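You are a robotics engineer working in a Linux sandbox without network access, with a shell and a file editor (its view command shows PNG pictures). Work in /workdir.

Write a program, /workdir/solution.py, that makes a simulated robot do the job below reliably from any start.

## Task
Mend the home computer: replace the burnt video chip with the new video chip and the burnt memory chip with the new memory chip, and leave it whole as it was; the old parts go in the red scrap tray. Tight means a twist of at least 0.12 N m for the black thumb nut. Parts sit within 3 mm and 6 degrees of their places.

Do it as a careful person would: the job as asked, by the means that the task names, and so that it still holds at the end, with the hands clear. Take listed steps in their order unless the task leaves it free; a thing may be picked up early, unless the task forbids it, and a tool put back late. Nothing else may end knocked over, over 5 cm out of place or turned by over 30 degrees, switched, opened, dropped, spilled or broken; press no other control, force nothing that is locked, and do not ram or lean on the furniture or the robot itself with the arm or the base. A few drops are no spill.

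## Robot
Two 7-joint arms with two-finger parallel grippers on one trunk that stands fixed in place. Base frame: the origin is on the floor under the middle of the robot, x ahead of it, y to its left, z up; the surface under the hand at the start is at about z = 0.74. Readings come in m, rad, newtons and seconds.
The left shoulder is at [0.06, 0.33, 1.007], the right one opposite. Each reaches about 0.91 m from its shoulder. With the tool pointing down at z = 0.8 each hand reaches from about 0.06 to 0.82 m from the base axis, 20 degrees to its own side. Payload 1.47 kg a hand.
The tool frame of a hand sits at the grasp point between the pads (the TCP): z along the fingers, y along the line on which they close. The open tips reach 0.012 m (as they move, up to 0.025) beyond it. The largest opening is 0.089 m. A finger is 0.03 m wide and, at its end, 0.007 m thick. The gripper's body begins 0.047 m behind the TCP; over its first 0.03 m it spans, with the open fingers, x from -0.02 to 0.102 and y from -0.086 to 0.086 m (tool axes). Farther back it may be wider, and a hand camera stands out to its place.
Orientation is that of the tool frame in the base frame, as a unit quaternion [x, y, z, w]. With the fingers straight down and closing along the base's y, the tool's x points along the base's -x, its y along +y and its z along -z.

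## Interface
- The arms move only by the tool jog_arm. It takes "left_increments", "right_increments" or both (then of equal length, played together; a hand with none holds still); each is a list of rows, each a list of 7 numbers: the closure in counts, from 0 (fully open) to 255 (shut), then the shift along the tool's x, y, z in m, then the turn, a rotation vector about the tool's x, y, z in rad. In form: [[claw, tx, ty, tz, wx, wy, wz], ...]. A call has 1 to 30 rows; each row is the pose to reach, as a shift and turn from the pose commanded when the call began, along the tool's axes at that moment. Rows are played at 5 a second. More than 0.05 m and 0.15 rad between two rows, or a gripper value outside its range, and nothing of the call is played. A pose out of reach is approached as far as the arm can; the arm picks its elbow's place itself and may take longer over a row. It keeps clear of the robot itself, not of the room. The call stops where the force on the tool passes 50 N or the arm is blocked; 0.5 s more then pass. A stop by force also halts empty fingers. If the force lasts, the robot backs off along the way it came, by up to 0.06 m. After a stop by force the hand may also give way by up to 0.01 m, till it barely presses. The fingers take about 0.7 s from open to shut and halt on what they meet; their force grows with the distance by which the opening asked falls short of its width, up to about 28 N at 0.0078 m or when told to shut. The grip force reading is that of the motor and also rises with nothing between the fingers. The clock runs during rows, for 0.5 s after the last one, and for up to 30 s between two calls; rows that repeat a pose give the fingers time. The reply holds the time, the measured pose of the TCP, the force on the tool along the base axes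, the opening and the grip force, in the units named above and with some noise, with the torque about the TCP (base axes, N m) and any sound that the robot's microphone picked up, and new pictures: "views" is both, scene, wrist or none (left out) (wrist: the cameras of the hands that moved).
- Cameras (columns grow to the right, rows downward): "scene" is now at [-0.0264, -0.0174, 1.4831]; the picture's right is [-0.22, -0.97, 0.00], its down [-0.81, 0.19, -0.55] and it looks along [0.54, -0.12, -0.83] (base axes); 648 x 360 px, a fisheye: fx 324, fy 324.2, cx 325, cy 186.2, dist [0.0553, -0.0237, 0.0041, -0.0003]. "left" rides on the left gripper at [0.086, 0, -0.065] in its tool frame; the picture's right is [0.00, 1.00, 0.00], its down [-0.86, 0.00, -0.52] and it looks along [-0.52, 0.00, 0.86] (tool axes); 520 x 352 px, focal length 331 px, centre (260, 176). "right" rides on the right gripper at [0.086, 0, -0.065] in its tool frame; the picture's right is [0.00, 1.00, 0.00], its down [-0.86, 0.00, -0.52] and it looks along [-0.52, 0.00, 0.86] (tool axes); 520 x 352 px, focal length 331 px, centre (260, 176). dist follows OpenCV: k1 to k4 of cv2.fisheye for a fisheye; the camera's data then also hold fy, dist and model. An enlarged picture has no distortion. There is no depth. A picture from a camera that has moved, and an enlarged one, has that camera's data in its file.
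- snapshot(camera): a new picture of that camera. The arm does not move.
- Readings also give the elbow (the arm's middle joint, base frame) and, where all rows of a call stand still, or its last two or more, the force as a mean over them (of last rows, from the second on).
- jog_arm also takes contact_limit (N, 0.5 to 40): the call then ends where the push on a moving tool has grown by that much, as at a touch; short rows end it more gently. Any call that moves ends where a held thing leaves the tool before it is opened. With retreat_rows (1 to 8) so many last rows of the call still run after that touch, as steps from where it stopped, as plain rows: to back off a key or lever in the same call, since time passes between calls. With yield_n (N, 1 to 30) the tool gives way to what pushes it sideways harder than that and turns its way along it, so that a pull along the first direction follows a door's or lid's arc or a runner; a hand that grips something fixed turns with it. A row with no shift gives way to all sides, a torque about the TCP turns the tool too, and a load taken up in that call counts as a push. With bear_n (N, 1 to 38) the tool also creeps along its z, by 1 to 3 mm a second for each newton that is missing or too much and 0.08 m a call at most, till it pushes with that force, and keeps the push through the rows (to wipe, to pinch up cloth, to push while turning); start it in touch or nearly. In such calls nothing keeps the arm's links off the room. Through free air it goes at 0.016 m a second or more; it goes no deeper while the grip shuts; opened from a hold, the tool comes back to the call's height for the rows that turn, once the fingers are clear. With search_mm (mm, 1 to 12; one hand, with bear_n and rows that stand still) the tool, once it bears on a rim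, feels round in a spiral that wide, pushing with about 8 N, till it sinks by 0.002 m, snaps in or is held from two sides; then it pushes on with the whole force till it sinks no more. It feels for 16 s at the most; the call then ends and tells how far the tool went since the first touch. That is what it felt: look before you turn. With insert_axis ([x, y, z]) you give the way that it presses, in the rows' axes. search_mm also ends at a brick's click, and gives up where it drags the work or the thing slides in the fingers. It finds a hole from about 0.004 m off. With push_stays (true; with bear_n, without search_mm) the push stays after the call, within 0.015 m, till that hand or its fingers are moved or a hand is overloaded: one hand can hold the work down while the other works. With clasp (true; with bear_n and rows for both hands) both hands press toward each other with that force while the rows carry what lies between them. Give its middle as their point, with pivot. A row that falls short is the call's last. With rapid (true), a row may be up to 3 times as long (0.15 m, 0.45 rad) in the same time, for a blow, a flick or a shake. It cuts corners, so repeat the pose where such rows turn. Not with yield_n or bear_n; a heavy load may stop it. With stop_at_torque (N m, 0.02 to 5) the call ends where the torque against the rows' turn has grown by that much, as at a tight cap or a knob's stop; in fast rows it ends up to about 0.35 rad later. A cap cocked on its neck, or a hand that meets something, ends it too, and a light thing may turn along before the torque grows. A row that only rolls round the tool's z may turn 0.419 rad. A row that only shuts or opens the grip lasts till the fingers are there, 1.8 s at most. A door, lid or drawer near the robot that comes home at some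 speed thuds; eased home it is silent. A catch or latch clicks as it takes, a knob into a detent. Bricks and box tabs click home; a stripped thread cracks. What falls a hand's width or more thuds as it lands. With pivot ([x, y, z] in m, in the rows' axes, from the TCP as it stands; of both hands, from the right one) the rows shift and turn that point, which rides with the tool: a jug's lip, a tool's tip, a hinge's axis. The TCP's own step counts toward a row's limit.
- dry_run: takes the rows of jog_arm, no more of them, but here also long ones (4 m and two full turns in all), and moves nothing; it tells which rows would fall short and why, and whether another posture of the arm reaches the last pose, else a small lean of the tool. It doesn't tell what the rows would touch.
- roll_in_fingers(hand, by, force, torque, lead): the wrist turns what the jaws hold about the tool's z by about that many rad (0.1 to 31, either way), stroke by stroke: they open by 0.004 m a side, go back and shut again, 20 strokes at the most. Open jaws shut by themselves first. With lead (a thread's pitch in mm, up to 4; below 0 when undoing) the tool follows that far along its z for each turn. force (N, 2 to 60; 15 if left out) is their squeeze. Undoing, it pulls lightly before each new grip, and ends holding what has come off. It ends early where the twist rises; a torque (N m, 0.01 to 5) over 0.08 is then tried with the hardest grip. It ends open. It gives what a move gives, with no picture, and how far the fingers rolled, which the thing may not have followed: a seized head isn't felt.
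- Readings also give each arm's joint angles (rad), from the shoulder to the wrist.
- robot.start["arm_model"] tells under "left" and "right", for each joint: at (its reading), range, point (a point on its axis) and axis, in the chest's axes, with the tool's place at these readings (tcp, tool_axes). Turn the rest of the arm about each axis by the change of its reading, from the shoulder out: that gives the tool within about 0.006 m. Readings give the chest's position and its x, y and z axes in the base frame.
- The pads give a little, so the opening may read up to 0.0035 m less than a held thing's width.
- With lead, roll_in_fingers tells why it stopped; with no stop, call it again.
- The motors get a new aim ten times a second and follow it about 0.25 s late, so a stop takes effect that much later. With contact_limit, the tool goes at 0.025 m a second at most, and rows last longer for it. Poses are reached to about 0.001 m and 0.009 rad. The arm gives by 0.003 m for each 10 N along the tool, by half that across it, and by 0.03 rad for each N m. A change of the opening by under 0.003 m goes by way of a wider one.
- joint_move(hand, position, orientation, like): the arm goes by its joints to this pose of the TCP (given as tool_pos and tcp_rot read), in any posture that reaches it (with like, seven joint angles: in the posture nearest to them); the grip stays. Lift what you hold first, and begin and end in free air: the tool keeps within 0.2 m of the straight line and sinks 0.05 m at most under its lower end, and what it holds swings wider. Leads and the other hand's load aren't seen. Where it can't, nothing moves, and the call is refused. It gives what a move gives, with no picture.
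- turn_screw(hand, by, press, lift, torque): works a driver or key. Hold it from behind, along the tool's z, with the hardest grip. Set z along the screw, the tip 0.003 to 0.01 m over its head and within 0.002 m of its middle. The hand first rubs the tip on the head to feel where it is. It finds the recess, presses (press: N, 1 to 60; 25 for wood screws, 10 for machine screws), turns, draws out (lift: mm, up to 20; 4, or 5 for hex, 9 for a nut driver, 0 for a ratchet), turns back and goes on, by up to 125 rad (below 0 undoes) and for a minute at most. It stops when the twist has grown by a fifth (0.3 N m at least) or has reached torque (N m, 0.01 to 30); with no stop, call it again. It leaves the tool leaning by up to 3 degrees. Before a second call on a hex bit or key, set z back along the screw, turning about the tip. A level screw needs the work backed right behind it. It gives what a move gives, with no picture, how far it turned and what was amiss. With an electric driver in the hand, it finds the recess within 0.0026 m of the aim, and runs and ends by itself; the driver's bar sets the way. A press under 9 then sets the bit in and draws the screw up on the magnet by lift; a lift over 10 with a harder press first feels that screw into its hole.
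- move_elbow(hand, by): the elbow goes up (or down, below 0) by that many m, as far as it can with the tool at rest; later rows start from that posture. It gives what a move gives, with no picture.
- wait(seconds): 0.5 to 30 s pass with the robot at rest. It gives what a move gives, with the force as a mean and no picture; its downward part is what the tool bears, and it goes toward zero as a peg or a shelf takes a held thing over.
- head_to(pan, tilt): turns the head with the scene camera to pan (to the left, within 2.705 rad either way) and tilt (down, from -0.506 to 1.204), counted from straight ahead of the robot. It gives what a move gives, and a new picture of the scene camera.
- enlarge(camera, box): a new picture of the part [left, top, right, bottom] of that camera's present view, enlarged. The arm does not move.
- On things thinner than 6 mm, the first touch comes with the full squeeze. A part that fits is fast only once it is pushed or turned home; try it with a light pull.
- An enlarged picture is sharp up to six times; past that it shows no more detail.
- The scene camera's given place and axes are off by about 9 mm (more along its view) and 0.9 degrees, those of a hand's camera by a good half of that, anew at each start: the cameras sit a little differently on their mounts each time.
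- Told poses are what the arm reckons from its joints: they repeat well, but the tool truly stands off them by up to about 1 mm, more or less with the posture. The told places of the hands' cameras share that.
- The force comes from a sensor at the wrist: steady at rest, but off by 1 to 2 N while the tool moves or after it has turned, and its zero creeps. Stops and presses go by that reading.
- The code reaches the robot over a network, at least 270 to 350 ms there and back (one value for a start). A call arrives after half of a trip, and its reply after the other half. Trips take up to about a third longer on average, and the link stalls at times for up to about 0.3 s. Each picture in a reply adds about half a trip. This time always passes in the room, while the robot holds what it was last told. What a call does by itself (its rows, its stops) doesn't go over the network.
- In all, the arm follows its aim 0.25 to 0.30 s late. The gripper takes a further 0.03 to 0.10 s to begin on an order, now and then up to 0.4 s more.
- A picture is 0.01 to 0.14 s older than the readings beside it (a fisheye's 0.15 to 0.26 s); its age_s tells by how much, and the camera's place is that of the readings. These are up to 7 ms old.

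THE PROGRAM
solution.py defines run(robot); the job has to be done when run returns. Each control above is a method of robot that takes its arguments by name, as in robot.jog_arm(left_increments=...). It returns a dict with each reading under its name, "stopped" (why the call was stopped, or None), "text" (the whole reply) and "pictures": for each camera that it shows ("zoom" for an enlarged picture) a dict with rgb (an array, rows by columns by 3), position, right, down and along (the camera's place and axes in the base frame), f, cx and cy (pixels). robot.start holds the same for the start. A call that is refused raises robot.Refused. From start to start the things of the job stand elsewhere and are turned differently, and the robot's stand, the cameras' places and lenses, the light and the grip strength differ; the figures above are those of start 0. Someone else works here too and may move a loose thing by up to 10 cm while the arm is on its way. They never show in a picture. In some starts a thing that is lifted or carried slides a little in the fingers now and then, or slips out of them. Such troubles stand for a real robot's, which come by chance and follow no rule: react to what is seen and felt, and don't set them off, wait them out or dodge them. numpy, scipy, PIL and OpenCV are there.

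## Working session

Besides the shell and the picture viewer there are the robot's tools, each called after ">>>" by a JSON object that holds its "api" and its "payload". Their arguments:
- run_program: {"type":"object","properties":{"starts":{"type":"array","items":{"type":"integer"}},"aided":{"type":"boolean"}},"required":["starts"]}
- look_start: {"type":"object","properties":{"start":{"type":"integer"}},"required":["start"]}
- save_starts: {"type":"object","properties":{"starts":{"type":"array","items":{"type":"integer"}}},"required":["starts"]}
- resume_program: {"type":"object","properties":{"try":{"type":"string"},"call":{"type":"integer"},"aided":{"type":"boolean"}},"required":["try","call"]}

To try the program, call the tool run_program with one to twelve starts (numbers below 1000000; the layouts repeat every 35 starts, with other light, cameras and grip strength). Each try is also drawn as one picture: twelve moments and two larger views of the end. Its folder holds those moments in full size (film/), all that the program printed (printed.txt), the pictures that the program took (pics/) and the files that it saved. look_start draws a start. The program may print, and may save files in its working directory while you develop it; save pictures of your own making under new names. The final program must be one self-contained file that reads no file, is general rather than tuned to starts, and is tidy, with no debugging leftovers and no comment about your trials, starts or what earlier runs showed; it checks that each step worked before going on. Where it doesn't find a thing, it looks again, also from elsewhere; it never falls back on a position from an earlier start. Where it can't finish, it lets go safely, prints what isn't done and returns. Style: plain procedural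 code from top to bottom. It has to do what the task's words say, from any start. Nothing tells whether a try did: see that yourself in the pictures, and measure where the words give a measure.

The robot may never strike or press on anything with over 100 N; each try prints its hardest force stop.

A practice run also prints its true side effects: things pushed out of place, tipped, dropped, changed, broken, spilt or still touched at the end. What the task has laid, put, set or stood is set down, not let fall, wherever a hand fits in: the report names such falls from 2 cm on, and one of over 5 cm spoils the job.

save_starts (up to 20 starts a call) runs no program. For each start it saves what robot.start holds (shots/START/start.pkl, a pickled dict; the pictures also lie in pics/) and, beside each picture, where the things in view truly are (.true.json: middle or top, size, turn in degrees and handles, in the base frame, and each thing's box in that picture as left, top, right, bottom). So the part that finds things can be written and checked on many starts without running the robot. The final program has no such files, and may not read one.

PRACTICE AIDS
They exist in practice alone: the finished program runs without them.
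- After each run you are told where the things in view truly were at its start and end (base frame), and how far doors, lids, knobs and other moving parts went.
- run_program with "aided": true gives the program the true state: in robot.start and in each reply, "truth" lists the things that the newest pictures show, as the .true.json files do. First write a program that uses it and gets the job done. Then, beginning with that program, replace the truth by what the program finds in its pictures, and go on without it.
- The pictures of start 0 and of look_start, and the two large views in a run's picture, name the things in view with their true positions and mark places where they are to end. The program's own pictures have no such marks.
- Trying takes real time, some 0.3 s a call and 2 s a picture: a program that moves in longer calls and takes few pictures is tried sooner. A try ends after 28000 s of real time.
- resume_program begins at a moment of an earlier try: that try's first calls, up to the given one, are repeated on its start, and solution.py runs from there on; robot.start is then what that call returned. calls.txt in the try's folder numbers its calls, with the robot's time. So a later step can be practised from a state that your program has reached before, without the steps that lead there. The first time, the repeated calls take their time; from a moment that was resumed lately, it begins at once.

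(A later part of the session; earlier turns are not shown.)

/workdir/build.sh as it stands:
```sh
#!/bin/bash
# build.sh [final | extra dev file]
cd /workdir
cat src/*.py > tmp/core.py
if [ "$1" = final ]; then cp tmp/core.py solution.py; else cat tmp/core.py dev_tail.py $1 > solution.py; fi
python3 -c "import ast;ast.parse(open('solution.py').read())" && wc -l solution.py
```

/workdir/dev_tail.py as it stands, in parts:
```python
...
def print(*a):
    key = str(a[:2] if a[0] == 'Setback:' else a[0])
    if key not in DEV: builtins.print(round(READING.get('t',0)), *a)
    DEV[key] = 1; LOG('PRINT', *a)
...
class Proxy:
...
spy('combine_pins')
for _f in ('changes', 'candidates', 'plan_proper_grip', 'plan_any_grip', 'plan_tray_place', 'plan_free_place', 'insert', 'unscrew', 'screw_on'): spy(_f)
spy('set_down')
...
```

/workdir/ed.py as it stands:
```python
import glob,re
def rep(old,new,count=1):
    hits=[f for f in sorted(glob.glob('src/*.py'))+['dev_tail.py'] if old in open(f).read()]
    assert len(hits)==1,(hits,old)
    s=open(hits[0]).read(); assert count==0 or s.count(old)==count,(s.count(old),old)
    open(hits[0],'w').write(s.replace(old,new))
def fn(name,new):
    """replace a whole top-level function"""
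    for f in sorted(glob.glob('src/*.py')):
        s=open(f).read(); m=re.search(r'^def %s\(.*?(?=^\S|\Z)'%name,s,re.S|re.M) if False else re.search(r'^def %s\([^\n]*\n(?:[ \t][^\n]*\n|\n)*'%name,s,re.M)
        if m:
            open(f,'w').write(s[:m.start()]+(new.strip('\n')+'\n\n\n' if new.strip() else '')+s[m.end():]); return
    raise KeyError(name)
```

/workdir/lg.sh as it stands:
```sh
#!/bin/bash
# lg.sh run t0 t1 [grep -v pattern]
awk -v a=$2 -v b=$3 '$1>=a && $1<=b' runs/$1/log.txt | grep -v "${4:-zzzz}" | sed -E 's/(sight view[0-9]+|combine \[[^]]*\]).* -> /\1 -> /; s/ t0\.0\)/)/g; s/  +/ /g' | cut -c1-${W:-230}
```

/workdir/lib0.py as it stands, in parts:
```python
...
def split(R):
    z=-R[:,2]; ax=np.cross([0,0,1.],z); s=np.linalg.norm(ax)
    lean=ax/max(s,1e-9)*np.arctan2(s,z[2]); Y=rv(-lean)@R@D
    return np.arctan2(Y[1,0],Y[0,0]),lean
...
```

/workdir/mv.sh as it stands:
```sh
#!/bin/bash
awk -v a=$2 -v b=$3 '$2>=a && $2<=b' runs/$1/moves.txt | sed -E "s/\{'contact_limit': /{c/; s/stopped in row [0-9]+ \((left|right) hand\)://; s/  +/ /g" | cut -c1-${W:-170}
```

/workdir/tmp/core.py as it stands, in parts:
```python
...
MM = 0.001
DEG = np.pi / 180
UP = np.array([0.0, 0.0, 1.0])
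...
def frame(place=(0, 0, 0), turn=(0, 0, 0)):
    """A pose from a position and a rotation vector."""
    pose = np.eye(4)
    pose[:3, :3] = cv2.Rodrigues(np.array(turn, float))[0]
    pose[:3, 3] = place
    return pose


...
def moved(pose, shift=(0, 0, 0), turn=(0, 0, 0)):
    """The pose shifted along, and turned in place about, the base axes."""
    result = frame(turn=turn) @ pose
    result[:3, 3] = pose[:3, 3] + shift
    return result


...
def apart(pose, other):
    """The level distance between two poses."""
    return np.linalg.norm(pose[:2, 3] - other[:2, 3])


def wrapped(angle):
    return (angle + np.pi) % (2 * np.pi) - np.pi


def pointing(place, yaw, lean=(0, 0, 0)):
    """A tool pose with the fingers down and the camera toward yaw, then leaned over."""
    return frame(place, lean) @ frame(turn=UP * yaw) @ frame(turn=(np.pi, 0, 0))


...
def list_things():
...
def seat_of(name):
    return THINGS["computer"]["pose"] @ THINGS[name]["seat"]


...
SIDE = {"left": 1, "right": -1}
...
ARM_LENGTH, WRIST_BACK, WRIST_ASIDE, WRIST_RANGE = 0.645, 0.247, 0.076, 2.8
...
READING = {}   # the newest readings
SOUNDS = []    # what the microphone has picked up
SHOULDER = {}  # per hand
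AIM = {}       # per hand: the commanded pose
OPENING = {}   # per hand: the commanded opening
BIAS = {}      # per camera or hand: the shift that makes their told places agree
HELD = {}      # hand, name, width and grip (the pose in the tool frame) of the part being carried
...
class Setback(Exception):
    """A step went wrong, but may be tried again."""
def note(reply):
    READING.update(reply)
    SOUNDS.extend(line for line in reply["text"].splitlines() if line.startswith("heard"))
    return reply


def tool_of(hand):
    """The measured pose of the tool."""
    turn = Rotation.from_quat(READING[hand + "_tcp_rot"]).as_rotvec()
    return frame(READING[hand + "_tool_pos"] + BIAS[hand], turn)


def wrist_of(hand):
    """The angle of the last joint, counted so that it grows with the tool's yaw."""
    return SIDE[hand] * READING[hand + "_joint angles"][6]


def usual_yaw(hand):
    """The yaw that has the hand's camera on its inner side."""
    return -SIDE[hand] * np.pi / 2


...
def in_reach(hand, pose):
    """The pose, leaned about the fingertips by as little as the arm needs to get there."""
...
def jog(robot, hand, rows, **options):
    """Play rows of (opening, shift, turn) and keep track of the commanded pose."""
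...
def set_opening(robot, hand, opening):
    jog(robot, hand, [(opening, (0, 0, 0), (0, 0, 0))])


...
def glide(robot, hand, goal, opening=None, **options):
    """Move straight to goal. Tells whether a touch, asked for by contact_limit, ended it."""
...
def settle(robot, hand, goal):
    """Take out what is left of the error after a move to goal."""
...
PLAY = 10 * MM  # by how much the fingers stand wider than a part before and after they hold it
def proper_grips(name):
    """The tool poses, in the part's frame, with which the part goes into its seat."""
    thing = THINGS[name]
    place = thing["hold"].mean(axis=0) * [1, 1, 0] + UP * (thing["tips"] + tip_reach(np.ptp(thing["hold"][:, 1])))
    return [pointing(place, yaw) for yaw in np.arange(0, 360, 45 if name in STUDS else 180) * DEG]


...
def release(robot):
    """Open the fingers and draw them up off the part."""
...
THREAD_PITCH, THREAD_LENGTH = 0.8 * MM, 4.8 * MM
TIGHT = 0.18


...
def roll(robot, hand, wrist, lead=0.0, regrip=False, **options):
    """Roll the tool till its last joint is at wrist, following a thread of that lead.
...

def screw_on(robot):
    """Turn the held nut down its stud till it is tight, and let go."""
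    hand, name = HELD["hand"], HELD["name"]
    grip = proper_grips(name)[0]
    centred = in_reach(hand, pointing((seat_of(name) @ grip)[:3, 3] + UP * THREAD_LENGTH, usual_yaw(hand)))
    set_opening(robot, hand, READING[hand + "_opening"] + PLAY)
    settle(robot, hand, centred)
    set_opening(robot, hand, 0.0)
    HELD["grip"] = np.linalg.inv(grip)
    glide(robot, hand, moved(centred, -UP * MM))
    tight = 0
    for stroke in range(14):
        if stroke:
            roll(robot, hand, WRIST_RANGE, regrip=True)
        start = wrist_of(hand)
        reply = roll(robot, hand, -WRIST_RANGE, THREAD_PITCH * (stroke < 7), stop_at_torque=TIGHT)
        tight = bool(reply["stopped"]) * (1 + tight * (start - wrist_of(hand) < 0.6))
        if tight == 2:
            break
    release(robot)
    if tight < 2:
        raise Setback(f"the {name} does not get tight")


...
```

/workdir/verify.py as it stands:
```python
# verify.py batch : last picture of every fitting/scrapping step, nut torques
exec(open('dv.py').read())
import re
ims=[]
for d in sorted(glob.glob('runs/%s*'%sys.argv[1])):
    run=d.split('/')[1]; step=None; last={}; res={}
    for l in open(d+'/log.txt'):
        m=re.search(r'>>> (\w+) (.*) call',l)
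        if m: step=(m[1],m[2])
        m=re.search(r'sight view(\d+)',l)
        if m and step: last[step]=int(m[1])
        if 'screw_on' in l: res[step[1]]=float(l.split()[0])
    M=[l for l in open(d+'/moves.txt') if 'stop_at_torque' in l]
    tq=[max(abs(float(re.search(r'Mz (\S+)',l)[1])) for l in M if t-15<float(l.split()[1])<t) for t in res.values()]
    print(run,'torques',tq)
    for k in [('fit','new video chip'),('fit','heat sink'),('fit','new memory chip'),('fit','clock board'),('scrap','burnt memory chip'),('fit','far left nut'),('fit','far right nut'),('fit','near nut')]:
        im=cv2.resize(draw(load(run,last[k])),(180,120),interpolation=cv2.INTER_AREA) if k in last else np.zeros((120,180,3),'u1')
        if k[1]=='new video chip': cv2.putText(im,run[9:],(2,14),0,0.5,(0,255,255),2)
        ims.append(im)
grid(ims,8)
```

>>> {"api": "resume_program", "payload": {"try": "023_start135", "call": 559, "aided": true}}

```text
start 135: the program ran to its end; ended at 1126 s after 65 calls; force stops 0; side effects: pc nut0 is still touched; picture: runs/024_start135/film.png
truly, at the start (base frame, m): tin shield middle [0.615, 0.068, 0.777], turned -90.0 degrees; new video chip middle [0.573, 0.237, 0.745], turned -82.0 degrees; new memory chip middle [0.637, 0.278, 0.745], turned -158.0 degrees; sound chip middle [0.577, -0.046, 0.758], turned -90.0 degrees; system chip middle [0.613, -0.046, 0.758], turned -90.0 degrees; black thumb nut middle [0.663, 0.13, 0.791], turned -90.0 degrees; black thumb nut middle [0.663, 0.006, 0.791], turned -90.0 degrees; black thumb nut middle [0.567, 0.006, 0.791], turned -90.0 degrees; scrap top [0.79, -0.035, 0.744], turned -90.0 degrees; control panel middle [0.64, -0.235, 0.753], turned 0.0 degrees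; panel rest middle [0.64, -0.235, 0.746], turned 0.0 degrees; yellow cloth middle [0.613, 0.605, 0.76], its own corners [[0.509, 0.648, 0.75], [0.552, 0.566, 0.741], [0.666, 0.516, 0.741], [0.635, 0.672, 0.742]], 23% lying open; chip pad middle [0.79, 0.105, 0.744], turned -90.0 degrees
truly, at the end (base frame, m): tin shield middle [0.616, 0.068, 0.777], turned -90.0 degrees; black thumb nut middle [0.663, 0.13, 0.791], turned -140.0 degrees; black thumb nut middle [0.663, 0.006, 0.791], turned -116.0 degrees; burnt video chip middle [0.792, -0.052, 0.749], turned -150.0 degrees; scrap top [0.79, -0.035, 0.744], turned -90.0 degrees; chip pad middle [0.79, 0.105, 0.744], turned -90.0 degrees; red scrap tray middle [0.79, -0.035, 0.751], turned -90.0 degrees; arcade stick case middle [0.615, -0.48, 0.771], turned -90.0 degrees; thumb nut middle [0.775, -0.59, 0.748], turned 90.0 degrees; thumb nut middle [0.775, -0.535, 0.748], turned 90.0 degrees; encoder board middle [0.775, -0.455, 0.745], turned -90.0 degrees; home computer leaflet middle [0.96, -0.048, 0.873], turned -87.0 degrees; ball top middle [0.835, -0.58, 0.756], turned 90.0 degrees; control panel middle [0.64, -0.235, 0.753], turned 0.0 degrees; panel rest middle [0.64, -0.235, 0.746], turned 0.0 degrees; lever unit middle [0.775, -0.355, 0.781], turned -90.0 degrees
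[0.05, [-124.0], 0.06, 0.03, 0.02, 0.04, [-124.0], -0.08, -0.11, -0.15, -0.18, [-124.0], -0.24, -0.1, -0.16, -0.21, [-122.0], -0.2, -0.25, -0.26, -0.27, [-121.0], -0.12, -0.29, -0.27, -0.25, [-118.0], -0.13, -0.14, -0.28]
[-0.03, [-154.0], -0.03, -0.05, 0.0, -0.04, [-152.0], -0.02, -0.01, -0.03, -0.02, [-150.0], -0.02, -0.02, -0.03, -0.03, [-147.0], -0.01, -0.02, -0.02, -0.02, [-145.0], -0.04, -0.01, -0.02, -0.02, [-142.0], 0.01, -0.01, -0.02]
```

```bash
cd /workdir && cat > x_torque.py <<'EOF'

def run(robot):
    robot = Proxy(robot)
    note(robot.start); list_things(); h = 'left'
    for c in (*SIDE, 'scene'): BIAS[c] = np.zeros(3)
    AIM[h] = tool_of(h); OPENING[h] = 0.0; SHOULDER[h] = np.array([0.06, 0.33, 1.007])
    P = builtins.print
    def yaws():
        r = robot.snapshot(camera=h)
        return [int(t['yaw']) for t in r['truth'] if 'black thumb' in t['name'] and apart(frame(t['centre']), tool_of(h)) < 0.01]
    def steps(n, d, every=3):
        out = []
        for k in range(n):
            r = jog(robot, h, [(0.0, (0, 0, 0), UP * d)])
            out.append(r[h + '_moment'][2])
            if k % every == 0: out.append(yaws())
        P(d, *out)
    set_opening(robot, h, 0.035); at = AIM[h]
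    glide(robot, h, moved(at, UP * 0.04)); glide(robot, h, moved(at, (0, 0.1235, 0.04))); glide(robot, h, moved(at, (0, 0.1235, 0)), contact_limit=5)
    P('open', READING[h + '_moment'], yaws())
    set_opening(robot, h, 0.0)
    steps(30, 0.03); steps(36, -0.03)
    for k in range(4):
        r = jog(robot, h, [(0.0, (0, 0, 0), UP * a) for a in np.arange(1, 31) * 0.03], stop_at_torque=max(0.2 - READING[h + '_moment'][2], 0.03))
        P('slow', r['stopped'], r[h + '_moment'][2], yaws(), wrist_of(h))
    set_opening(robot, h, 0.03); P('open', READING[h + '_moment'], yaws()); set_opening(robot, h, 0.0)
    steps(24, -0.04)
    r = note(robot.roll_in_fingers(hand=h, by=2.0, force=20, torque=0.2, lead=0.8)); P(r['text'][-500:], r['text'][:300], yaws()); AIM[h] = tool_of(h)
    set_opening(robot, h, 0.0)
    steps(24, -0.04)
    P(SOUNDS)
EOF
./build.sh x_torque.py
```

```text
1875 solution.py
```

>>> {"api": "resume_program", "payload": {"try": "023_start135", "call": 559, "aided": true}}

```text
start 135: the program ran to its end; ended at 1253 s after 172 calls; force stops 0; side effects: pc nut0 is still touched; picture: runs/025_start135/film.png
truly, at the start (base frame, m): tin shield middle [0.615, 0.068, 0.777], turned -90.0 degrees; new video chip middle [0.573, 0.237, 0.745], turned -82.0 degrees; new memory chip middle [0.637, 0.278, 0.745], turned -158.0 degrees; sound chip middle [0.577, -0.046, 0.758], turned -90.0 degrees; system chip middle [0.613, -0.046, 0.758], turned -90.0 degrees; black thumb nut middle [0.663, 0.13, 0.791], turned -90.0 degrees; black thumb nut middle [0.663, 0.006, 0.791], turned -90.0 degrees; black thumb nut middle [0.567, 0.006, 0.791], turned -90.0 degrees; scrap top [0.79, -0.035, 0.744], turned -90.0 degrees; control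 panel middle [0.64, -0.235, 0.753], turned 0.0 degrees; panel rest middle [0.64, -0.235, 0.746], turned 0.0 degrees; yellow cloth middle [0.613, 0.605, 0.76], its own corners [[0.509, 0.648, 0.75], [0.552, 0.566, 0.741], [0.666, 0.516, 0.741], [0.635, 0.672, 0.742]], 23% lying open; chip pad middle [0.79, 0.105, 0.744], turned -90.0 degrees
truly, at the end (base frame, m): tin shield middle [0.616, 0.068, 0.777], turned -90.0 degrees; black thumb nut middle [0.663, 0.13, 0.792], turned -124.0 degrees; burnt video chip middle [0.792, -0.052, 0.749], turned -150.0 degrees; scrap top [0.79, -0.035, 0.744], turned -90.0 degrees; chip pad middle [0.79, 0.105, 0.744], turned -90.0 degrees; red scrap tray middle [0.79, -0.035, 0.751], turned -90.0 degrees; arcade stick case middle [0.615, -0.48, 0.771], turned -90.0 degrees; thumb nut middle [0.775, -0.59, 0.748], turned 90.0 degrees; thumb nut middle [0.775, -0.535, 0.748], turned 90.0 degrees; encoder board middle [0.775, -0.455, 0.745], turned -90.0 degrees; home computer leaflet middle [0.96, -0.048, 0.873], turned -87.0 degrees; ball top middle [0.835, -0.58, 0.756], turned 90.0 degrees; control panel middle [0.64, -0.235, 0.753], turned 0.0 degrees; panel rest middle [0.64, -0.235, 0.746], turned 0.0 degrees; lever unit middle [0.775, -0.355, 0.781], turned -90.0 degrees; dust washer middle [0.81, -0.275, 0.751], turned 90.0 degrees
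open [-0.01, 0.01, 0.01] [-155]
0.03 0.06 [-157] 0.07 0.09 0.09 [-162] 0.12 0.08 0.09 [-167] 0.1 0.09 0.08 [-171] 0.13 0.19 0.16 [-175] 0.11 0.1 0.1 [-176] 0.09 0.1 0.07 [-176] 0.04 0.05 0.05 [-177] -0.03 -0.04 0.0 [-176] 0.09 0.16 0.1 [-178] 0.17 0.16
-0.03 -0.08 [-180] -0.08 -0.13 -0.14 [-175] -0.11 -0.09 -0.1 [-170] -0.06 -0.06 -0.1 [-165] -0.07 -0.08 -0.05 [-160] -0.03 -0.04 -0.04 [-154] -0.03 -0.04 -0.04 [-149] -0.04 -0.02 -0.02 [-144] -0.03 -0.03 -0.01 [-139] -0.03 -0.01 -0.02 [-134] -0.02 -0.01 -0.03 [-128] -0.02 -0.02 -0.02 [-124] -0.01 -0.02
slow None 0.09 [-171] 1.197
slow stopped in row 3 (left hand): the torque grew by the amount asked; the commanded pose is now the measured one -0.11 [-172] 1.183
slow stopped in row 13 (left hand): the torque grew by the amount asked; the commanded pose is now the measured one -0.09 [170] 0.846
slow stopped in row 7 (left hand): the torque grew by the amount asked; the commanded pose is now the measured one -0.02 [163] 0.696
open [-0.02, 0.0, 0.0] [163]
-0.04 -0.06 [163] -0.2 -0.19 -0.29 [165] -0.19 -0.18 -0.19 [172] -0.21 -0.11 -0.13 [178] -0.17 -0.18 -0.12 [-175] -0.08 -0.1 -0.05 [-168] -0.08 -0.1 -0.04 [-161] -0.05 -0.07 -0.03 [-153] -0.04 -0.01
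.001, -0.001]
right_force: [1.5, -0.5, 0.8]
right_mean force: [1.4, -0.52, 0.79]
right_moment: [0.07, 0.22, -0.01]
right_opening: 0.0888
right_gripper_force: 0.0
right_joint angles: [-0.068, 0.326, -0.466, 1.649, 0.157, 1.201, -2.138]
right_elbow: [0.1972, -0.3628, 1.2689]
chest position: [-0.0001, -0.0, 1.0069]
chest axes: [[1.0, 0.0, 0.0], [0.0, 1.0, 0.0], [0.0, 0.0, 1.0]]
head pan, tilt: [0.0, 0.899]
fingers rolled: 0.349
strokes: 2
stopped: the twist at the wrist rose to the torque asked for t: 1220.3
left_tool_pos: [0.6627, 0.1293, 0.8086]
left_tcp_rot: [0.824, 0.567, -0.001, 0.0]
left_force: [-0.3, -0.5, -0.1]
left_mean force: [-0.22, -0.35, -0.12]
left_moment: [0.08, -0.05, -0.01]
left_opening: 0.0285
left_gripper_force: 0.0
left_joint angles: [0.946, 0.993, -0.946, 1.403, 0.831, 1.1 [-178]
-0.04 -0.13 [-176] -0.09 -0.12 -0.11 [-170] -0.12 -0.05 -0.05 [-163] -0.06 -0.07 -0.04 [-156] -0.03 -0.04 -0.02 [-149] -0.03 -0.04 -0.03 [-142] -0.03 -0.03 -0.02 [-135] -0.03 -0.03 -0.01 [-128] 0.01 -0.03
[]
```

```bash
cd /workdir
cat > x_torque.py <<'EOF'

def run(robot):
    robot = Proxy(robot)
    note(robot.start); list_things(); h = 'left'
    for c in (*SIDE, 'scene'): BIAS[c] = np.zeros(3)
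    AIM[h] = tool_of(h); OPENING[h] = 0.0; SHOULDER[h] = np.array([0.06, 0.33, 1.007])
    P = builtins.print
    def past():
        r = robot.snapshot(camera=h)
        return [int(wrapped((-153 - t['yaw']) * DEG) / DEG) for t in r['truth'] if 'black thumb' in t['name'] and apart(frame(t['centre']), tool_of(h)) < 0.01]
    def turn(n, d):
        return jog(robot, h, [(0.0, (0, 0, 0), UP * a) for a in np.arange(1, n + 1) * d])[h + '_moment'][2]
    def loosen():
        for k in range(6):
            p = past()[0]
            if p < -5: break
            turn(3, -(p + 20) * DEG / 3 if p < 45 else -0.4)
        roll(robot, h, WRIST_RANGE, regrip=True)
    set_opening(robot, h, 0.035); at = AIM[h]
    glide(robot, h, moved(at, UP * 0.04)); glide(robot, h, moved(at, (0, 0.1235, 0.04))); glide(robot, h, moved(at, (0, 0.1235, 0)), contact_limit=5)
    set_opening(robot, h, 0.0)
    for n, d in ((4, 0.415), (8, 0.2), (16, 0.1), (30, 0.05), (4, 0.415), (16, 0.1)):
        loosen(); out = [past()]
        for k in range(3): out += [turn(n, d), past()]
        roll(robot, h, WRIST_RANGE, regrip=True); out += ['regrip', past()]
        for k in range(4):
            out += [turn(1, 0.08), turn(1, 0.08), turn(1, 0.08), past()]
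        P(n, d, *out)
    out = []
    for k in range(4):
        roll(robot, h, WRIST_RANGE, regrip=True); out += [turn(13, 0.415), past()]
    P(out, SOUNDS)
EOF
./build.sh x_torque.py
```

```text
1876 solution.py
```

>>> {"api": "resume_program", "payload": {"try": "023_start135", "call": 559, "aided": true}}

```text
start 135: the program ran to its end; ended at 1370 s after 236 calls; force stops 0; side effects: pc nut0 is still touched; picture: runs/026_start135/film.png
truly, at the start (base frame, m): tin shield middle [0.615, 0.068, 0.777], turned -90.0 degrees; new video chip middle [0.573, 0.237, 0.745], turned -82.0 degrees; new memory chip middle [0.637, 0.278, 0.745], turned -158.0 degrees; sound chip middle [0.577, -0.046, 0.758], turned -90.0 degrees; system chip middle [0.613, -0.046, 0.758], turned -90.0 degrees; black thumb nut middle [0.663, 0.13, 0.791], turned -90.0 degrees; black thumb nut middle [0.663, 0.006, 0.791], turned -90.0 degrees; black thumb nut middle [0.567, 0.006, 0.791], turned -90.0 degrees; scrap top [0.79, -0.035, 0.744], turned -90.0 degrees; control panel middle [0.64, -0.235, 0.753], turned 0.0 degrees; panel rest middle [0.64, -0.235, 0.746], turned 0.0 degrees; yellow cloth middle [0.613, 0.605, 0.76], its own corners [[0.509, 0.648, 0.75], [0.552, 0.566, 0.741], [0.666, 0.516, 0.741], [0.635, 0.672, 0.742]], 23% lying open; chip pad middle [0.79, 0.105, 0.744], turned -90.0 degrees
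truly, at the end (base frame, m): tin shield middle [0.616, 0.068, 0.777], turned -90.0 degrees; black thumb nut middle [0.663, 0.13, 0.791], turned 156.0 degrees; burnt video chip middle [0.792, -0.052, 0.749], turned -150.0 degrees; scrap top [0.79, -0.035, 0.744], turned -90.0 degrees; chip pad middle [0.79, 0.105, 0.744], turned -90.0 degrees; red scrap tray middle [0.79, -0.035, 0.751], turned -90.0 degrees; arcade stick case middle [0.615, -0.48, 0.771], turned -90.0 degrees; thumb nut middle [0.775, -0.59, 0.748], turned 90.0 degrees; thumb nut middle [0.775, -0.535, 0.748], turned 90.0 degrees; encoder board middle [0.775, -0.455, 0.745], turned -90.0 degrees; home computer leaflet middle [0.96, -0.048, 0.873], turned -87.0 degrees; ball top middle [0.835, -0.58, 0.756], turned 90.0 degrees; control panel middle [0.64, -0.235, 0.753], turned 0.0 degrees; panel rest middle [0.64, -0.235, 0.746], turned 0.0 degrees; lever unit middle [0.775, -0.355, 0.781], turned -90.0 degrees; dust washer middle [0.81, -0.275, 0.751], turned 90.0 degrees
4 0.415 [-20] 0.21 [44] 0.15 [45] 0.05 [45] regrip [45] 0.09 0.03 -0.07 [45] 0.11 0.27 0.22 [46] 0.16 0.19 0.19 [48] 0.1 0.1 0.03 [48]
8 0.2 [0] 0.18 [41] 0.17 [44] 0.25 [45] regrip [45] 0.23 0.18 0.18 [46] 0.13 0.09 0.04 [46] -0.02 0.09 0.26 [46] 0.29 0.25 0.16 [48]
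16 0.1 [-4] 0.19 [45] 0.28 [45] 0.16 [46] regrip [46] 0.23 0.22 0.14 [48] 0.11 0.1 0.05 [48] 0.01 0.06 0.26 [48] 0.26 0.28 0.22 [49]
30 0.05 [-2] 0.35 [45] 0.13 [45] -0.05 [46] regrip [46] 0.23 0.19 0.19 [48] 0.16 0.1 0.05 [48] -0.01 0.02 0.2 [48] 0.28 0.2 0.22 [49]
4 0.415 [-4] 0.24 [44] 0.17 [45] 0.12 [45] regrip [45] 0.21 0.15 0.14 [45] 0.13 0.07 0.01 [45] -0.05 0.14 0.35 [46] 0.27 0.19 0.22 [48]
16 0.1 [-2] 0.23 [45] 0.22 [45] 0.27 [46] regrip [46] 0.2 0.19 0.17 [48] 0.14 0.09 0.06 [48] -0.04 0.06 0.17 [49] 0.29 0.27 0.18 [49]
[0.05, [49], -0.01, [50], -0.01, [50], -0.03, [50]] []
```

```bash
cd /workdir && cat > tmp/p7.py <<'EOF'
from ed import *
rep('''TIGHT = 0.18
''','''TIGHT = 0.15  # N m
''')
fn('screw_on','''
def tighten(robot, hand):
    """Turn the held nut on till the fingers slip over its knurls; gives the twist that it bears.

    After a stop the wrist swings back and slackens the nut, so these last turns have none.
    """
    roll(robot, hand, 1.5, regrip=True)
    roll(robot, hand, -0.5)
    twists = [roll(robot, hand, wrist_of(hand) - 0.1)[hand + "_moment"][2] for _ in range(8)]
    return np.percentile(twists, 80)


def screw_on(robot):
    """Turn the held nut down its stud till it is tight, and let go."""
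    hand, name = HELD["hand"], HELD["name"]
    grip = proper_grips(name)[0]
    centred = in_reach(hand, pointing((seat_of(name) @ grip)[:3, 3] + UP * THREAD_LENGTH, usual_yaw(hand)))
    set_opening(robot, hand, READING[hand + "_opening"] + PLAY)
    settle(robot, hand, centred)
    set_opening(robot, hand, 0.0)
    HELD["grip"] = np.linalg.inv(grip)
    glide(robot, hand, moved(centred, -UP * MM))
    for stroke in range(14):
        reply = roll(robot, hand, -WRIST_RANGE, THREAD_PITCH * (stroke < 7), stop_at_torque=TIGHT)
        if reply["stopped"] and tighten(robot, hand) > TIGHT:
            release(robot)
            return
        roll(robot, hand, WRIST_RANGE, regrip=True)
    release(robot)
    raise Setback(f"the {name} does not get tight")
''')
rep("'unscrew', 'screw_on')","'unscrew', 'screw_on', 'tighten')")
EOF
PYTHONPATH=. python3 tmp/p7.py; cat > snaps.py <<'EOF'
import re,glob,sys
for d in sorted(sum((glob.glob('runs/%s*'%a) for a in sys.argv[1:]),[])):
    M=[l for l in open(d+'/moves.txt')]; out=[]
    for l in open(d+'/log.txt'):
        m=re.search(r'>>> (\w+) (.*) call',l)
        if m: name=m[2]
        if ' insert ' in l and 'True' in l and 'nut' not in name:
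            t=float(l.split()[0]); near=[x for x in M if t-4<float(x.split()[1])<t+3]
            out.append(name.replace('new ','')[:5]+':'+','.join('%s@%.0f'%(w,float(x.split()[1])-t) for x in near for w in re.findall(r'snap|pop|thud|crack|click',x)))
    print(d[5:],*out)
EOF
python3 snaps.py 023 019 020
```

```text
019_start0 video:snap@0 heat :snap@0 memor:snap@0 clock:snap@0 shiel:
019_start10 video:snap@0 heat :snap@0 memor: clock:snap@0 shiel:
019_start19 video:snap@0 heat :snap@0 memor:snap@0 clock:snap@0 shiel:
019_start33 video:snap@0 heat :snap@0 memor:snap@0 clock:snap@0 shiel:
019_start36 video:snap@0 heat :snap@0 memor:snap@0
019_start41 video:snap@0 heat :snap@0 memor:snap@0 clock:snap@0 shiel:
019_start47 video:snap@0 heat :snap@0 memor:snap@0 clock:snap@0 shiel:
019_start52 video:snap@0 heat :snap@0 memor:snap@0 clock:snap@0 shiel:
019_start56 video:snap@0 heat :snap@0 memor:snap@0 clock:snap@0 shiel:
019_start60 video:snap@0 heat :snap@0 memor:snap@0 clock:snap@0 shiel:
019_start64 video:snap@0 heat :snap@0 memor:snap@0 clock:snap@0 shiel:
019_start67 video:snap@0 heat :snap@0 memor:snap@0
020_start37 video:snap@0 heat :snap@0 memor:snap@0 clock:snap@0 shiel:
020_start38
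020_start39 video:snap@0 heat :snap@0 memor:snap@0 clock:snap@0
020_start40 video:snap@0 heat :snap@0
020_start42 video:snap@0 heat :snap@0 memor:snap@0
020_start43 video:snap@0 heat :snap@0
020_start44 video:snap@0 heat :snap@0 memor:
020_start46 video:snap@0 heat :snap@0 memor:snap@0 clock:snap@0 shiel:
020_start48 video:snap@0 heat :snap@0
020_start49 video:snap@0 heat :snap@0 memor:snap@0 clock:snap@0 shiel:
020_start50
020_start51 video:snap@0 heat :snap@0 memor:snap@0 clock:snap@0 shiel:
023_start104 video:snap@0 heat :snap@0 memor:snap@0 clock:snap@0 shiel:
023_start114 video:snap@0 heat :snap@0 memor: clock:snap@0 shiel:
023_start116 video:snap@0 heat :snap@0 memor: clock:snap@0 shiel:
023_start120 video:snap@0 heat :snap@0 memor: clock:snap@0 shiel:
023_start123 video:snap@0 heat :snap@0 memor:snap@0 clock:snap@0 shiel:
023_start125 video:snap@0 heat :snap@0 memor:snap@0 clock:snap@0 shiel:
023_start127 video:snap@0 heat :snap@0 memor:snap@0 clock:snap@0 shiel:
023_start131 video:snap@0 heat :snap@0 memor:snap@0 clock:snap@0 shiel:
023_start132 video:snap@0,pop@1 heat :snap@0,snap@0 memor:snap@0 clock:snap@0 shiel:
023_start133 video:snap@0 heat :snap@0 memor:snap@0 clock:snap@0 shiel:
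023_start135 video: heat :snap@0,snap@0 memor:snap@0 clock:snap@0 shiel:
023_start136 video:snap@0 heat :snap@0 memor:snap@0 clock:snap@0 shiel:
```

```bash
cd /workdir && for a in "114 memory" "116 memory" "120 memory" "132 video" "135 video" "104 memory"; do set -- $a; t=$(grep -A400 ">>> fit new $2" runs/023_start$1/log.txt | grep -m1 " insert .*True" | awk '{print $1}'); echo "== $a $t"; W=150 ./lg.sh 023_start$1 $(echo "$t-8"|bc 2>/dev/null || python3 -c "print($t-8)") $(python3 -c "print($t+10)") sight; W=400 ./mv.sh 023_start$1 $(python3 -c "print($t-4, $t+3)") | sed -E 's/ j (-?[0-9.]+ ){7}/ /' | cut -c1-200; done
```

```text
== 114 memory 1048.0
1041.6 inspect_grip -> True (-0.3 0.0 29.2 y-0.1 t-1.0)(579.4 -24.9 769.1 y-90.0 t0.6) 
1048.0 insert -> True 
1055.6 examine new memory chip (579.7 -25.4 753.0 y-89.9) True -> (579.9 -24.3 753.0 y-90.0) 
1055.6 >>> fit clock board call 508 real 1430
498 1044.3 l 1 255 (579.7 -25.8 789.1 y-90.2 t-1.4) F [-0.5, 0.3, -0.3] Mz 0.01 op 0.016 28.0 
499 1045.4 l 1 255 (579.9 -25.8 790.8 y-90.2 t-0.8) F [-0.2, 0.7, -0.4] Mz 0.0 op 0.016 28.0 
500 1046.5 l 1 255 (579.4 -26.8 788.9 y-90.2 t-0.8) F [-0.5, 0.3, -0.3] Mz 0.0 op 0.016 27.7 
501 1048.0 l 1 255 {c4} (579.5 -26.0 782.8 y-90.2 t-0.9) F [0.3, 0.5, 0.9] Mz 0.0 op 0.016 27.9 TOUCH
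502 1049.2 l 1 175 (579.2 -26.5 782.7 y-90.2 t-0.9) F [0.1, -0.3, -0.1] Mz 0.0 op 0.028 0.0 
503 1050.4 l 1 175 (579.6 -26.9 812.6 y-90.2 t-0.8) F [-0.1, 0.1, 0.0] Mz -0.01 op 0.028 0.0 
== 116 memory 1217.8
1214.7 inspect_grip -> True (-0.7 -0.1 28.0 y-0.1 t-1.4)(632.6 124.8 769.4 y-89.7 t0.9) 
1217.8 insert -> True 
1225.3 examine new memory chip (630.8 124.2 753.0 y-89.9) True -> (631.0 123.9 753.0 y-89.7) 
1225.3 >>> fit clock board call 602 real 1599
594 1216.3 l 1 255 (631.1 124.3 788.5 y-89.8 t-1.7) F [0.0, -0.4, -0.4] Mz 0.01 op 0.016 28.0 
595 1217.8 l 1 255 {c4} (630.8 125.0 780.6 y-89.8 t-1.7) F [-0.1, 0.3, 0.3] Mz 0.0 op 0.016 27.5 TOUCH
596 1219.1 l 1 175 (630.8 124.9 780.8 y-89.8 t-1.7) F [0.0, 0.4, 0.3] Mz 0.0 op 0.0279 0.0 
597 1220.3 l 1 175 (631.2 124.8 810.7 y-89.8 t-1.7) F [0.1, -0.1, 0.5] Mz 0.0 op 0.0279 0.0 
== 120 memory 927.3
 920.8 inspect_grip -> True (-0.0 -0.9 30.4 y-179.9 t-0.5)(630.8 73.0 767.8 y-89.9 t0.8) 
 927.3 insert -> True 
479 923.6 l 1 255 (630.5 74.1 790.8 y90.1 t-0.4) F [0.1, -0.1, 0.1] Mz 0.01 op 0.0152 28.2 
480 924.6 l 1 255 (631.8 74.6 791.2 y90.2 t-0.9) F [-0.3, -0.2, 0.1] Mz 0.01 op 0.0152 27.6 
481 925.7 l 1 255 (630.4 73.2 791.2 y90.2 t-0.7) F [0.2, -0.1, 0.1] Mz 0.01 op 0.0152 27.9 
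482 927.3 l 1 255 {c4} (630.0 73.0 783.8 y90.0 t-0.6) F [-0.5, 0.0, 1.2] Mz -0.02 op 0.0152 28.1 TOUCH
483 929.0 l 1 177 (630.0 73.1 783.7 y90.0 t-0.6) F [-0.2, 0.1, 0.0] Mz 0.0 op 0.0272 0.0 
484 930.2 l 1 177 (630.1 73.3 813.1 y90.0 t-0.6) F [0.0, 0.0, 0.3] Mz 0.0 op 0.0272 0.1 
== 132 video 545.2
 538.6 inspect_grip -> True (0.0 -0.5 29.1 y-180.0 t-3.4)(600.7 22.1 770.5 y-89.8 t0.6) 
 545.2 insert -> True 
244 541.5 l 1 255 (600.7 23.4 790.3 y89.7 t-3.5) F [-0.2, 0.2, -0.3] Mz -0.01 op 0.016 27.5 
245 542.5 l 1 255 (599.5 23.0 789.1 y90.1 t-3.0) F [-0.1, 0.3, -0.2] Mz -0.02 op 0.016 27.3 
246 543.8 l 1 255 (600.3 22.6 789.7 y90.2 t-3.7) F [0.0, 0.6, -0.2] Mz -0.01 op 0.016 28.1 
247 545.2 l 1 255 {c4} (599.9 22.7 781.5 y90.2 t-3.4) F [1.9, -0.2, -5.2] Mz -0.03 op 0.016 28.2 heard: snap | TOUCH
248 546.5 l 1 175 (600.8 23.0 784.9 y90.2 t-3.8) F [-0.1, -0.2, 0.1] Mz 0.0 op 0.0281 0.1 heard: pop
249 547.6 l 1 175 (599.7 23.0 813.7 y90.1 t-3.6) F [-0.1, -0.4, 0.1] Mz 0.01 op 0.0281 0.1 
== 135 video 565.8
 565.8 insert -> True 
 573.4 examine new video chip (651.2 72.2 753.0 y-90.0) True -> (651.3 72.9 753.0 y-90.6) 
 573.4 >>> fit heat sink call 277 real 773
267 561.9 l 1 255 (650.2 72.2 791.6 y-90.2 t-0.2) F [-0.3, 0.3, 0.0] Mz 0.0 op 0.0152 27.8 
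268 563.0 l 1 255 (650.9 71.2 790.1 y-89.6 t-0.5) F [0.0, 0.0, -0.3] Mz -0.01 op 0.0152 27.9 
269 564.1 l 1 255 (650.8 72.3 791.1 y-90.1 t-0.5) F [-0.1, 0.1, -0.2] Mz 0.0 op 0.0152 28.3 
270 565.8 l 1 255 {c4} (651.2 72.1 783.8 y-90.1 t-0.5) F [0.0, 0.1, 0.9] Mz 0.02 op 0.0152 28.0 TOUCH
271 567.1 l 1 177 (651.1 72.1 783.6 y-90.1 t-0.5) F [0.1, 0.2, 0.0] Mz 0.01 op 0.0272 0.1 
272 568.2 l 1 177 (649.8 72.5 812.3 y-90.1 t-0.5) F [-0.3, 0.0, 0.0] Mz 0.0 op 0.0272 0.0 
== 104 memory 773.5
 766.9 inspect_grip -> True (-0.8 0.1 28.5 y0.1 t-1.5)(530.2 74.0 770.3 y-89.7 t1.2) 
 773.5 insert -> True 
 780.6 examine new memory chip (530.1 73.5 753.0 y-89.9) True -> (530.1 73.7 753.0 y-89.4) 
 780.6 >>> fit clock board call 389 real 992
379 769.7 l 1 255 (530.2 71.2 789.3 y-89.6 t-1.3) F [0.1, 0.0, 0.5] Mz -0.01 op 0.0159 27.4 
380 770.8 l 1 255 (530.1 72.5 789.1 y-90.2 t-1.9) F [0.3, 0.2, 0.2] Mz -0.01 op 0.0159 28.3 
381 771.9 l 1 255 (529.8 71.8 788.9 y-89.6 t-1.3) F [0.0, 0.1, 0.3] Mz -0.01 op 0.0159 28.0 
382 773.5 l 1 255 {c4} (530.1 72.9 780.9 y-89.6 t-1.2) F [0.4, 1.4, -0.3] Mz 0.0 op 0.0159 28.0 heard: snap | TOUCH
383 774.8 l 1 175 (530.1 71.7 782.2 y-89.6 t-1.2) F [0.0, 0.4, -0.1] Mz -0.01 op 0.0281 0.0 
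384 775.9 l 1 175 (529.2 72.4 811.5 y-89.6 t-1.2) F [-0.4, -0.1, 0.3] Mz -0.02 op 0.0281 0.2 
```

```bash
cd /workdir
cat > x_torque.py <<'EOF'

def run(robot):
    robot = Proxy(robot)
    note(robot.start); list_things(); h = 'left'
    for c in (*SIDE, 'scene'): BIAS[c] = np.zeros(3)
    AIM[h] = tool_of(h); OPENING[h] = 0.0; SHOULDER[h] = np.array([0.06, 0.33, 1.007])
    def show(tag, r):
        builtins.print(tag, r['t'], r[h + '_tool_pos'], r[h + '_force'], ' | '.join(l for l in r['text'].split('\n') if not l.startswith(('left_', 'right_', 'chest', 'head p', 't:')))[:230])
    still = [(0.0, (0, 0, 0), (0, 0, 0))]
    show('start', robot.start); z0 = tool_of(h)[2, 3]
    for f, n in ((3, 5), (5, 5), (7, 5), (10, 5), (10, 2), (15, 8)):
        show('bear %d %d' % (f, n), jog(robot, h, still * n, bear_n=f))
    for f in (8, 10, 10):
        for k in range(5): show('up', jog(robot, h, [(0.0, -UP * 0.0008, (0, 0, 0))]))
        show('bear %d' % f, jog(robot, h, still * 5, bear_n=f))
    show('open', jog(robot, h, [(0.028, (0, 0, 0), (0, 0, 0))]))
EOF
./build.sh x_torque.py
```

```text
1867 solution.py
```

>>> {"api": "resume_program", "payload": {"try": "023_start114", "call": 501, "aided": true}}

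```text
start 114: the program ran to its end; ended at 1083 s after 25 calls; force stops 4, the hardest at 71 N; side effects: pc memory is still touched; picture: runs/027_start114/film.png
truly, at the start (base frame, m): tin shield middle [0.615, -0.032, 0.777], turned -90.0 degrees; new video chip middle [0.82, -0.016, 0.748], turned -89.0 degrees; new memory chip middle [0.719, 0.172, 0.745], turned -60.0 degrees; sound chip middle [0.577, -0.146, 0.758], turned -90.0 degrees; system chip middle [0.613, -0.146, 0.758], turned -90.0 degrees; black thumb nut middle [0.663, 0.03, 0.791], turned -90.0 degrees; black thumb nut middle [0.663, -0.094, 0.791], turned -90.0 degrees; black thumb nut middle [0.567, -0.094, 0.791], turned -90.0 degrees; scrap top [0.79, -0.135, 0.744], turned -90.0 degrees; control panel middle [0.64, -0.335, 0.753], turned 0.0 degrees; panel rest middle [0.64, -0.335, 0.746], turned 0.0 degrees
truly, at the end (base frame, m): tin shield middle [0.361, -0.03, 0.764], turned -90.0 degrees; new video chip middle [0.651, -0.028, 0.758], turned -90.0 degrees; new memory chip middle [0.598, -0.027, 0.76], turned -90.0 degrees; sound chip middle [0.577, -0.146, 0.758], turned -90.0 degrees; system chip middle [0.613, -0.146, 0.758], turned -90.0 degrees; clock board middle [0.448, -0.175, 0.747], turned -90.0 degrees; black thumb nut middle [0.586, 0.146, 0.748], turned -151.0 degrees; black thumb nut middle [0.467, -0.094, 0.748], turned 158.0 degrees; black thumb nut middle [0.479, -0.033, 0.748], turned 54.0 degrees; burnt video chip middle [0.79, -0.161, 0.749], turned -151.0 degrees; scrap top [0.79, -0.135, 0.744], turned -90.0 degrees; chip pad middle [0.776, 0.016, 0.744], turned -85.0 degrees; red scrap tray middle [0.79, -0.135, 0.751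], turned -90.0 degrees; lever unit middle [0.775, -0.455, 0.781], turned -90.0 degrees; arcade stick case middle [0.615, -0.58, 0.771], turned -90.0 degrees; encoder board middle [0.775, -0.555, 0.745], turned -90.0 degrees
[0.5828, -0.03, 0.7935] [1.6, -1.0, 8.1] left joints allow a turn about the tool's z of: [2.443, -4.363] | stops so far: 4, the hardest at 71 N
up 1064.7 [0.5827, -0.03, 0.7935] [1.3, -0.9, 8.6] left joints allow a turn about the tool's z of: [2.443, -4.363] | stops so far: 4, the hardest at 71 N
bear 8 1066.6 [0.5827, -0.0299, 0.7935] [0.8, -0.9, 7.6] left joints allow a turn about the tool's z of: [2.443, -4.363] | stops so far: 4, the hardest at 71 N
up 1067.7 [0.5826, -0.0298, 0.7935] [0.6, -0.8, 7.4] left joints allow a turn about the tool's z of: [2.443, -4.363] | stops so far: 4, the hardest at 71 N
up 1068.8 [0.5826, -0.0298, 0.7935] [0.4, -0.1, 6.5] left joints allow a turn about the tool's z of: [2.443, -4.363] | stops so far: 4, the hardest at 71 N
up 1069.9 [0.5825, -0.0297, 0.7935] [1.1, -0.7, 4.9] left joints allow a turn about the tool's z of: [2.443, -4.363] | stops so far: 4, the hardest at 71 N
up 1071.0 [0.5819, -0.0293, 0.7936] [1.7, -1.2, 3.8] left joints allow a turn about the tool's z of: [2.443, -4.363] | stops so far: 4, the hardest at 71 N
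up 1072.1 [0.5817, -0.0292, 0.7936] [1.4, -0.8, 4.2] left joints allow a turn about the tool's z of: [2.443, -4.363] | stops so far: 4, the hardest at 71 N
bear 10 1074.0 [0.5818, -0.0292, 0.7934] [-1.7, 1.0, 10.3] left joints allow a turn about the tool's z of: [2.443, -4.363] | stops so far: 4, the hardest at 71 N
up 1075.1 [0.5819, -0.0292, 0.7935] [0.1, 0.2, 8.3] left joints allow a turn about the tool's z of: [2.443, -4.363] | stops so far: 4, the hardest at 71 N
up 1076.2 [0.5818, -0.0292, 0.7935] [0.8, -0.3, 6.9] left joints allow a turn about the tool's z of: [2.443, -4.363] | stops so far: 4, the hardest at 71 N
up 1077.2 [0.5818, -0.0292, 0.7935] [0.6, -0.1, 6.9] left joints allow a turn about the tool's z of: [2.443, -4.363] | stops so far: 4, the hardest at 71 N
up 1078.3 [0.5819, -0.0292, 0.7935] [-0.3, -0.4, 5.7] left joints allow a turn about the tool's z of: [2.443, -4.363] | stops so far: 4, the hardest at 71 N
up 1079.4 [0.5815, -0.029, 0.7936] [0.6, -1.0, 4.0] left joints allow a turn about the tool's z of: [2.443, -4.363] | stops so far: 4, the hardest at 71 N
bear 10 1081.3 [0.5818, -0.0291, 0.7934] [-2.2, 1.2, 10.2] left joints allow a turn about the tool's z of: [2.443, -4.363] | stops so far: 4, the hardest at 71 N
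open 1083.0 [0.5817, -0.0289, 0.7934] [0.0, -0.1, -0.3] left joints allow a turn about the tool's z of: [2.443, -4.363] | stops so far: 4, the hardest at 71 N
```

```bash
cd /workdir && head -12 runs/027_start114/printed.txt | cut -c1-220; grep -c . runs/027_start114/calls.txt; sed -n '499,503p' runs/023_start114/calls.txt
```

```text
start 1047.8 [0.5806, -0.0289, 0.7938] [-0.1, -0.4, 0.5] left joints allow a turn about the tool's z of: [2.443, -4.363] | stops so far: 4, the hardest at 71 N | stopped in row 1 (left hand): the force on the tool change
bear 3 5 1049.7 [0.5809, -0.0289, 0.7936] [0.6, 0.0, 3.2] left joints allow a turn about the tool's z of: [2.443, -4.363] | stops so far: 4, the hardest at 71 N
bear 5 5 1051.6 [0.5808, -0.0289, 0.7935] [-0.6, 0.8, 5.9] left joints allow a turn about the tool's z of: [2.443, -4.363] | stops so far: 4, the hardest at 71 N
bear 7 5 1053.5 [0.581, -0.029, 0.7935] [-0.8, 0.4, 7.3] left joints allow a turn about the tool's z of: [2.443, -4.363] | stops so far: 4, the hardest at 71 N
bear 10 5 1055.4 [0.5814, -0.0289, 0.7936] [-2.0, 1.1, 9.9] left joints allow a turn about the tool's z of: [2.443, -4.363] | stops so far: 4, the hardest at 71 N
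bear 10 2 1056.7 [0.5816, -0.029, 0.7936] [-1.8, 0.9, 9.8] left joints allow a turn about the tool's z of: [2.443, -4.363] | stops so far: 4, the hardest at 71 N
bear 15 8 1059.3 [0.5826, -0.0299, 0.7934] [-3.7, 2.1, 14.6] left joints allow a turn about the tool's z of: [2.443, -4.363] | stops so far: 4, the hardest at 71 N
up 1060.4 [0.5828, -0.03, 0.7934] [-2.9, 1.9, 14.2] left joints allow a turn about the tool's z of: [2.443, -4.363] | stops so far: 4, the hardest at 71 N
up 1061.5 [0.5828, -0.0301, 0.7935] [0.2, 0.0, 11.7] left joints allow a turn about the tool's z of: [2.443, -4.363] | stops so far: 4, the hardest at 71 N
up 1062.6 [0.5829, -0.0301, 0.7935] [-0.7, -0.4, 10.6] left joints allow a turn about the tool's z of: [2.443, -4.363] | stops so far: 4, the hardest at 71 N
up 1063.7 [0.5828, -0.03, 0.7935] [1.6, -1.0, 8.1] left joints allow a turn about the tool's z of: [2.443, -4.363] | stops so far: 4, the hardest at 71 N
up 1064.7 [0.5827, -0.03, 0.7935] [1.3, -0.9, 8.6] left joints allow a turn about the tool's z of: [2.443, -4.363] | stops so far: 4, the hardest at 71 N
526
499 1045.4 s jog_arm
500 1046.5 s jog_arm
501 1048.0 s jog_arm
502 1049.2 s jog_arm
503 1050.4 s jog_arm
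```

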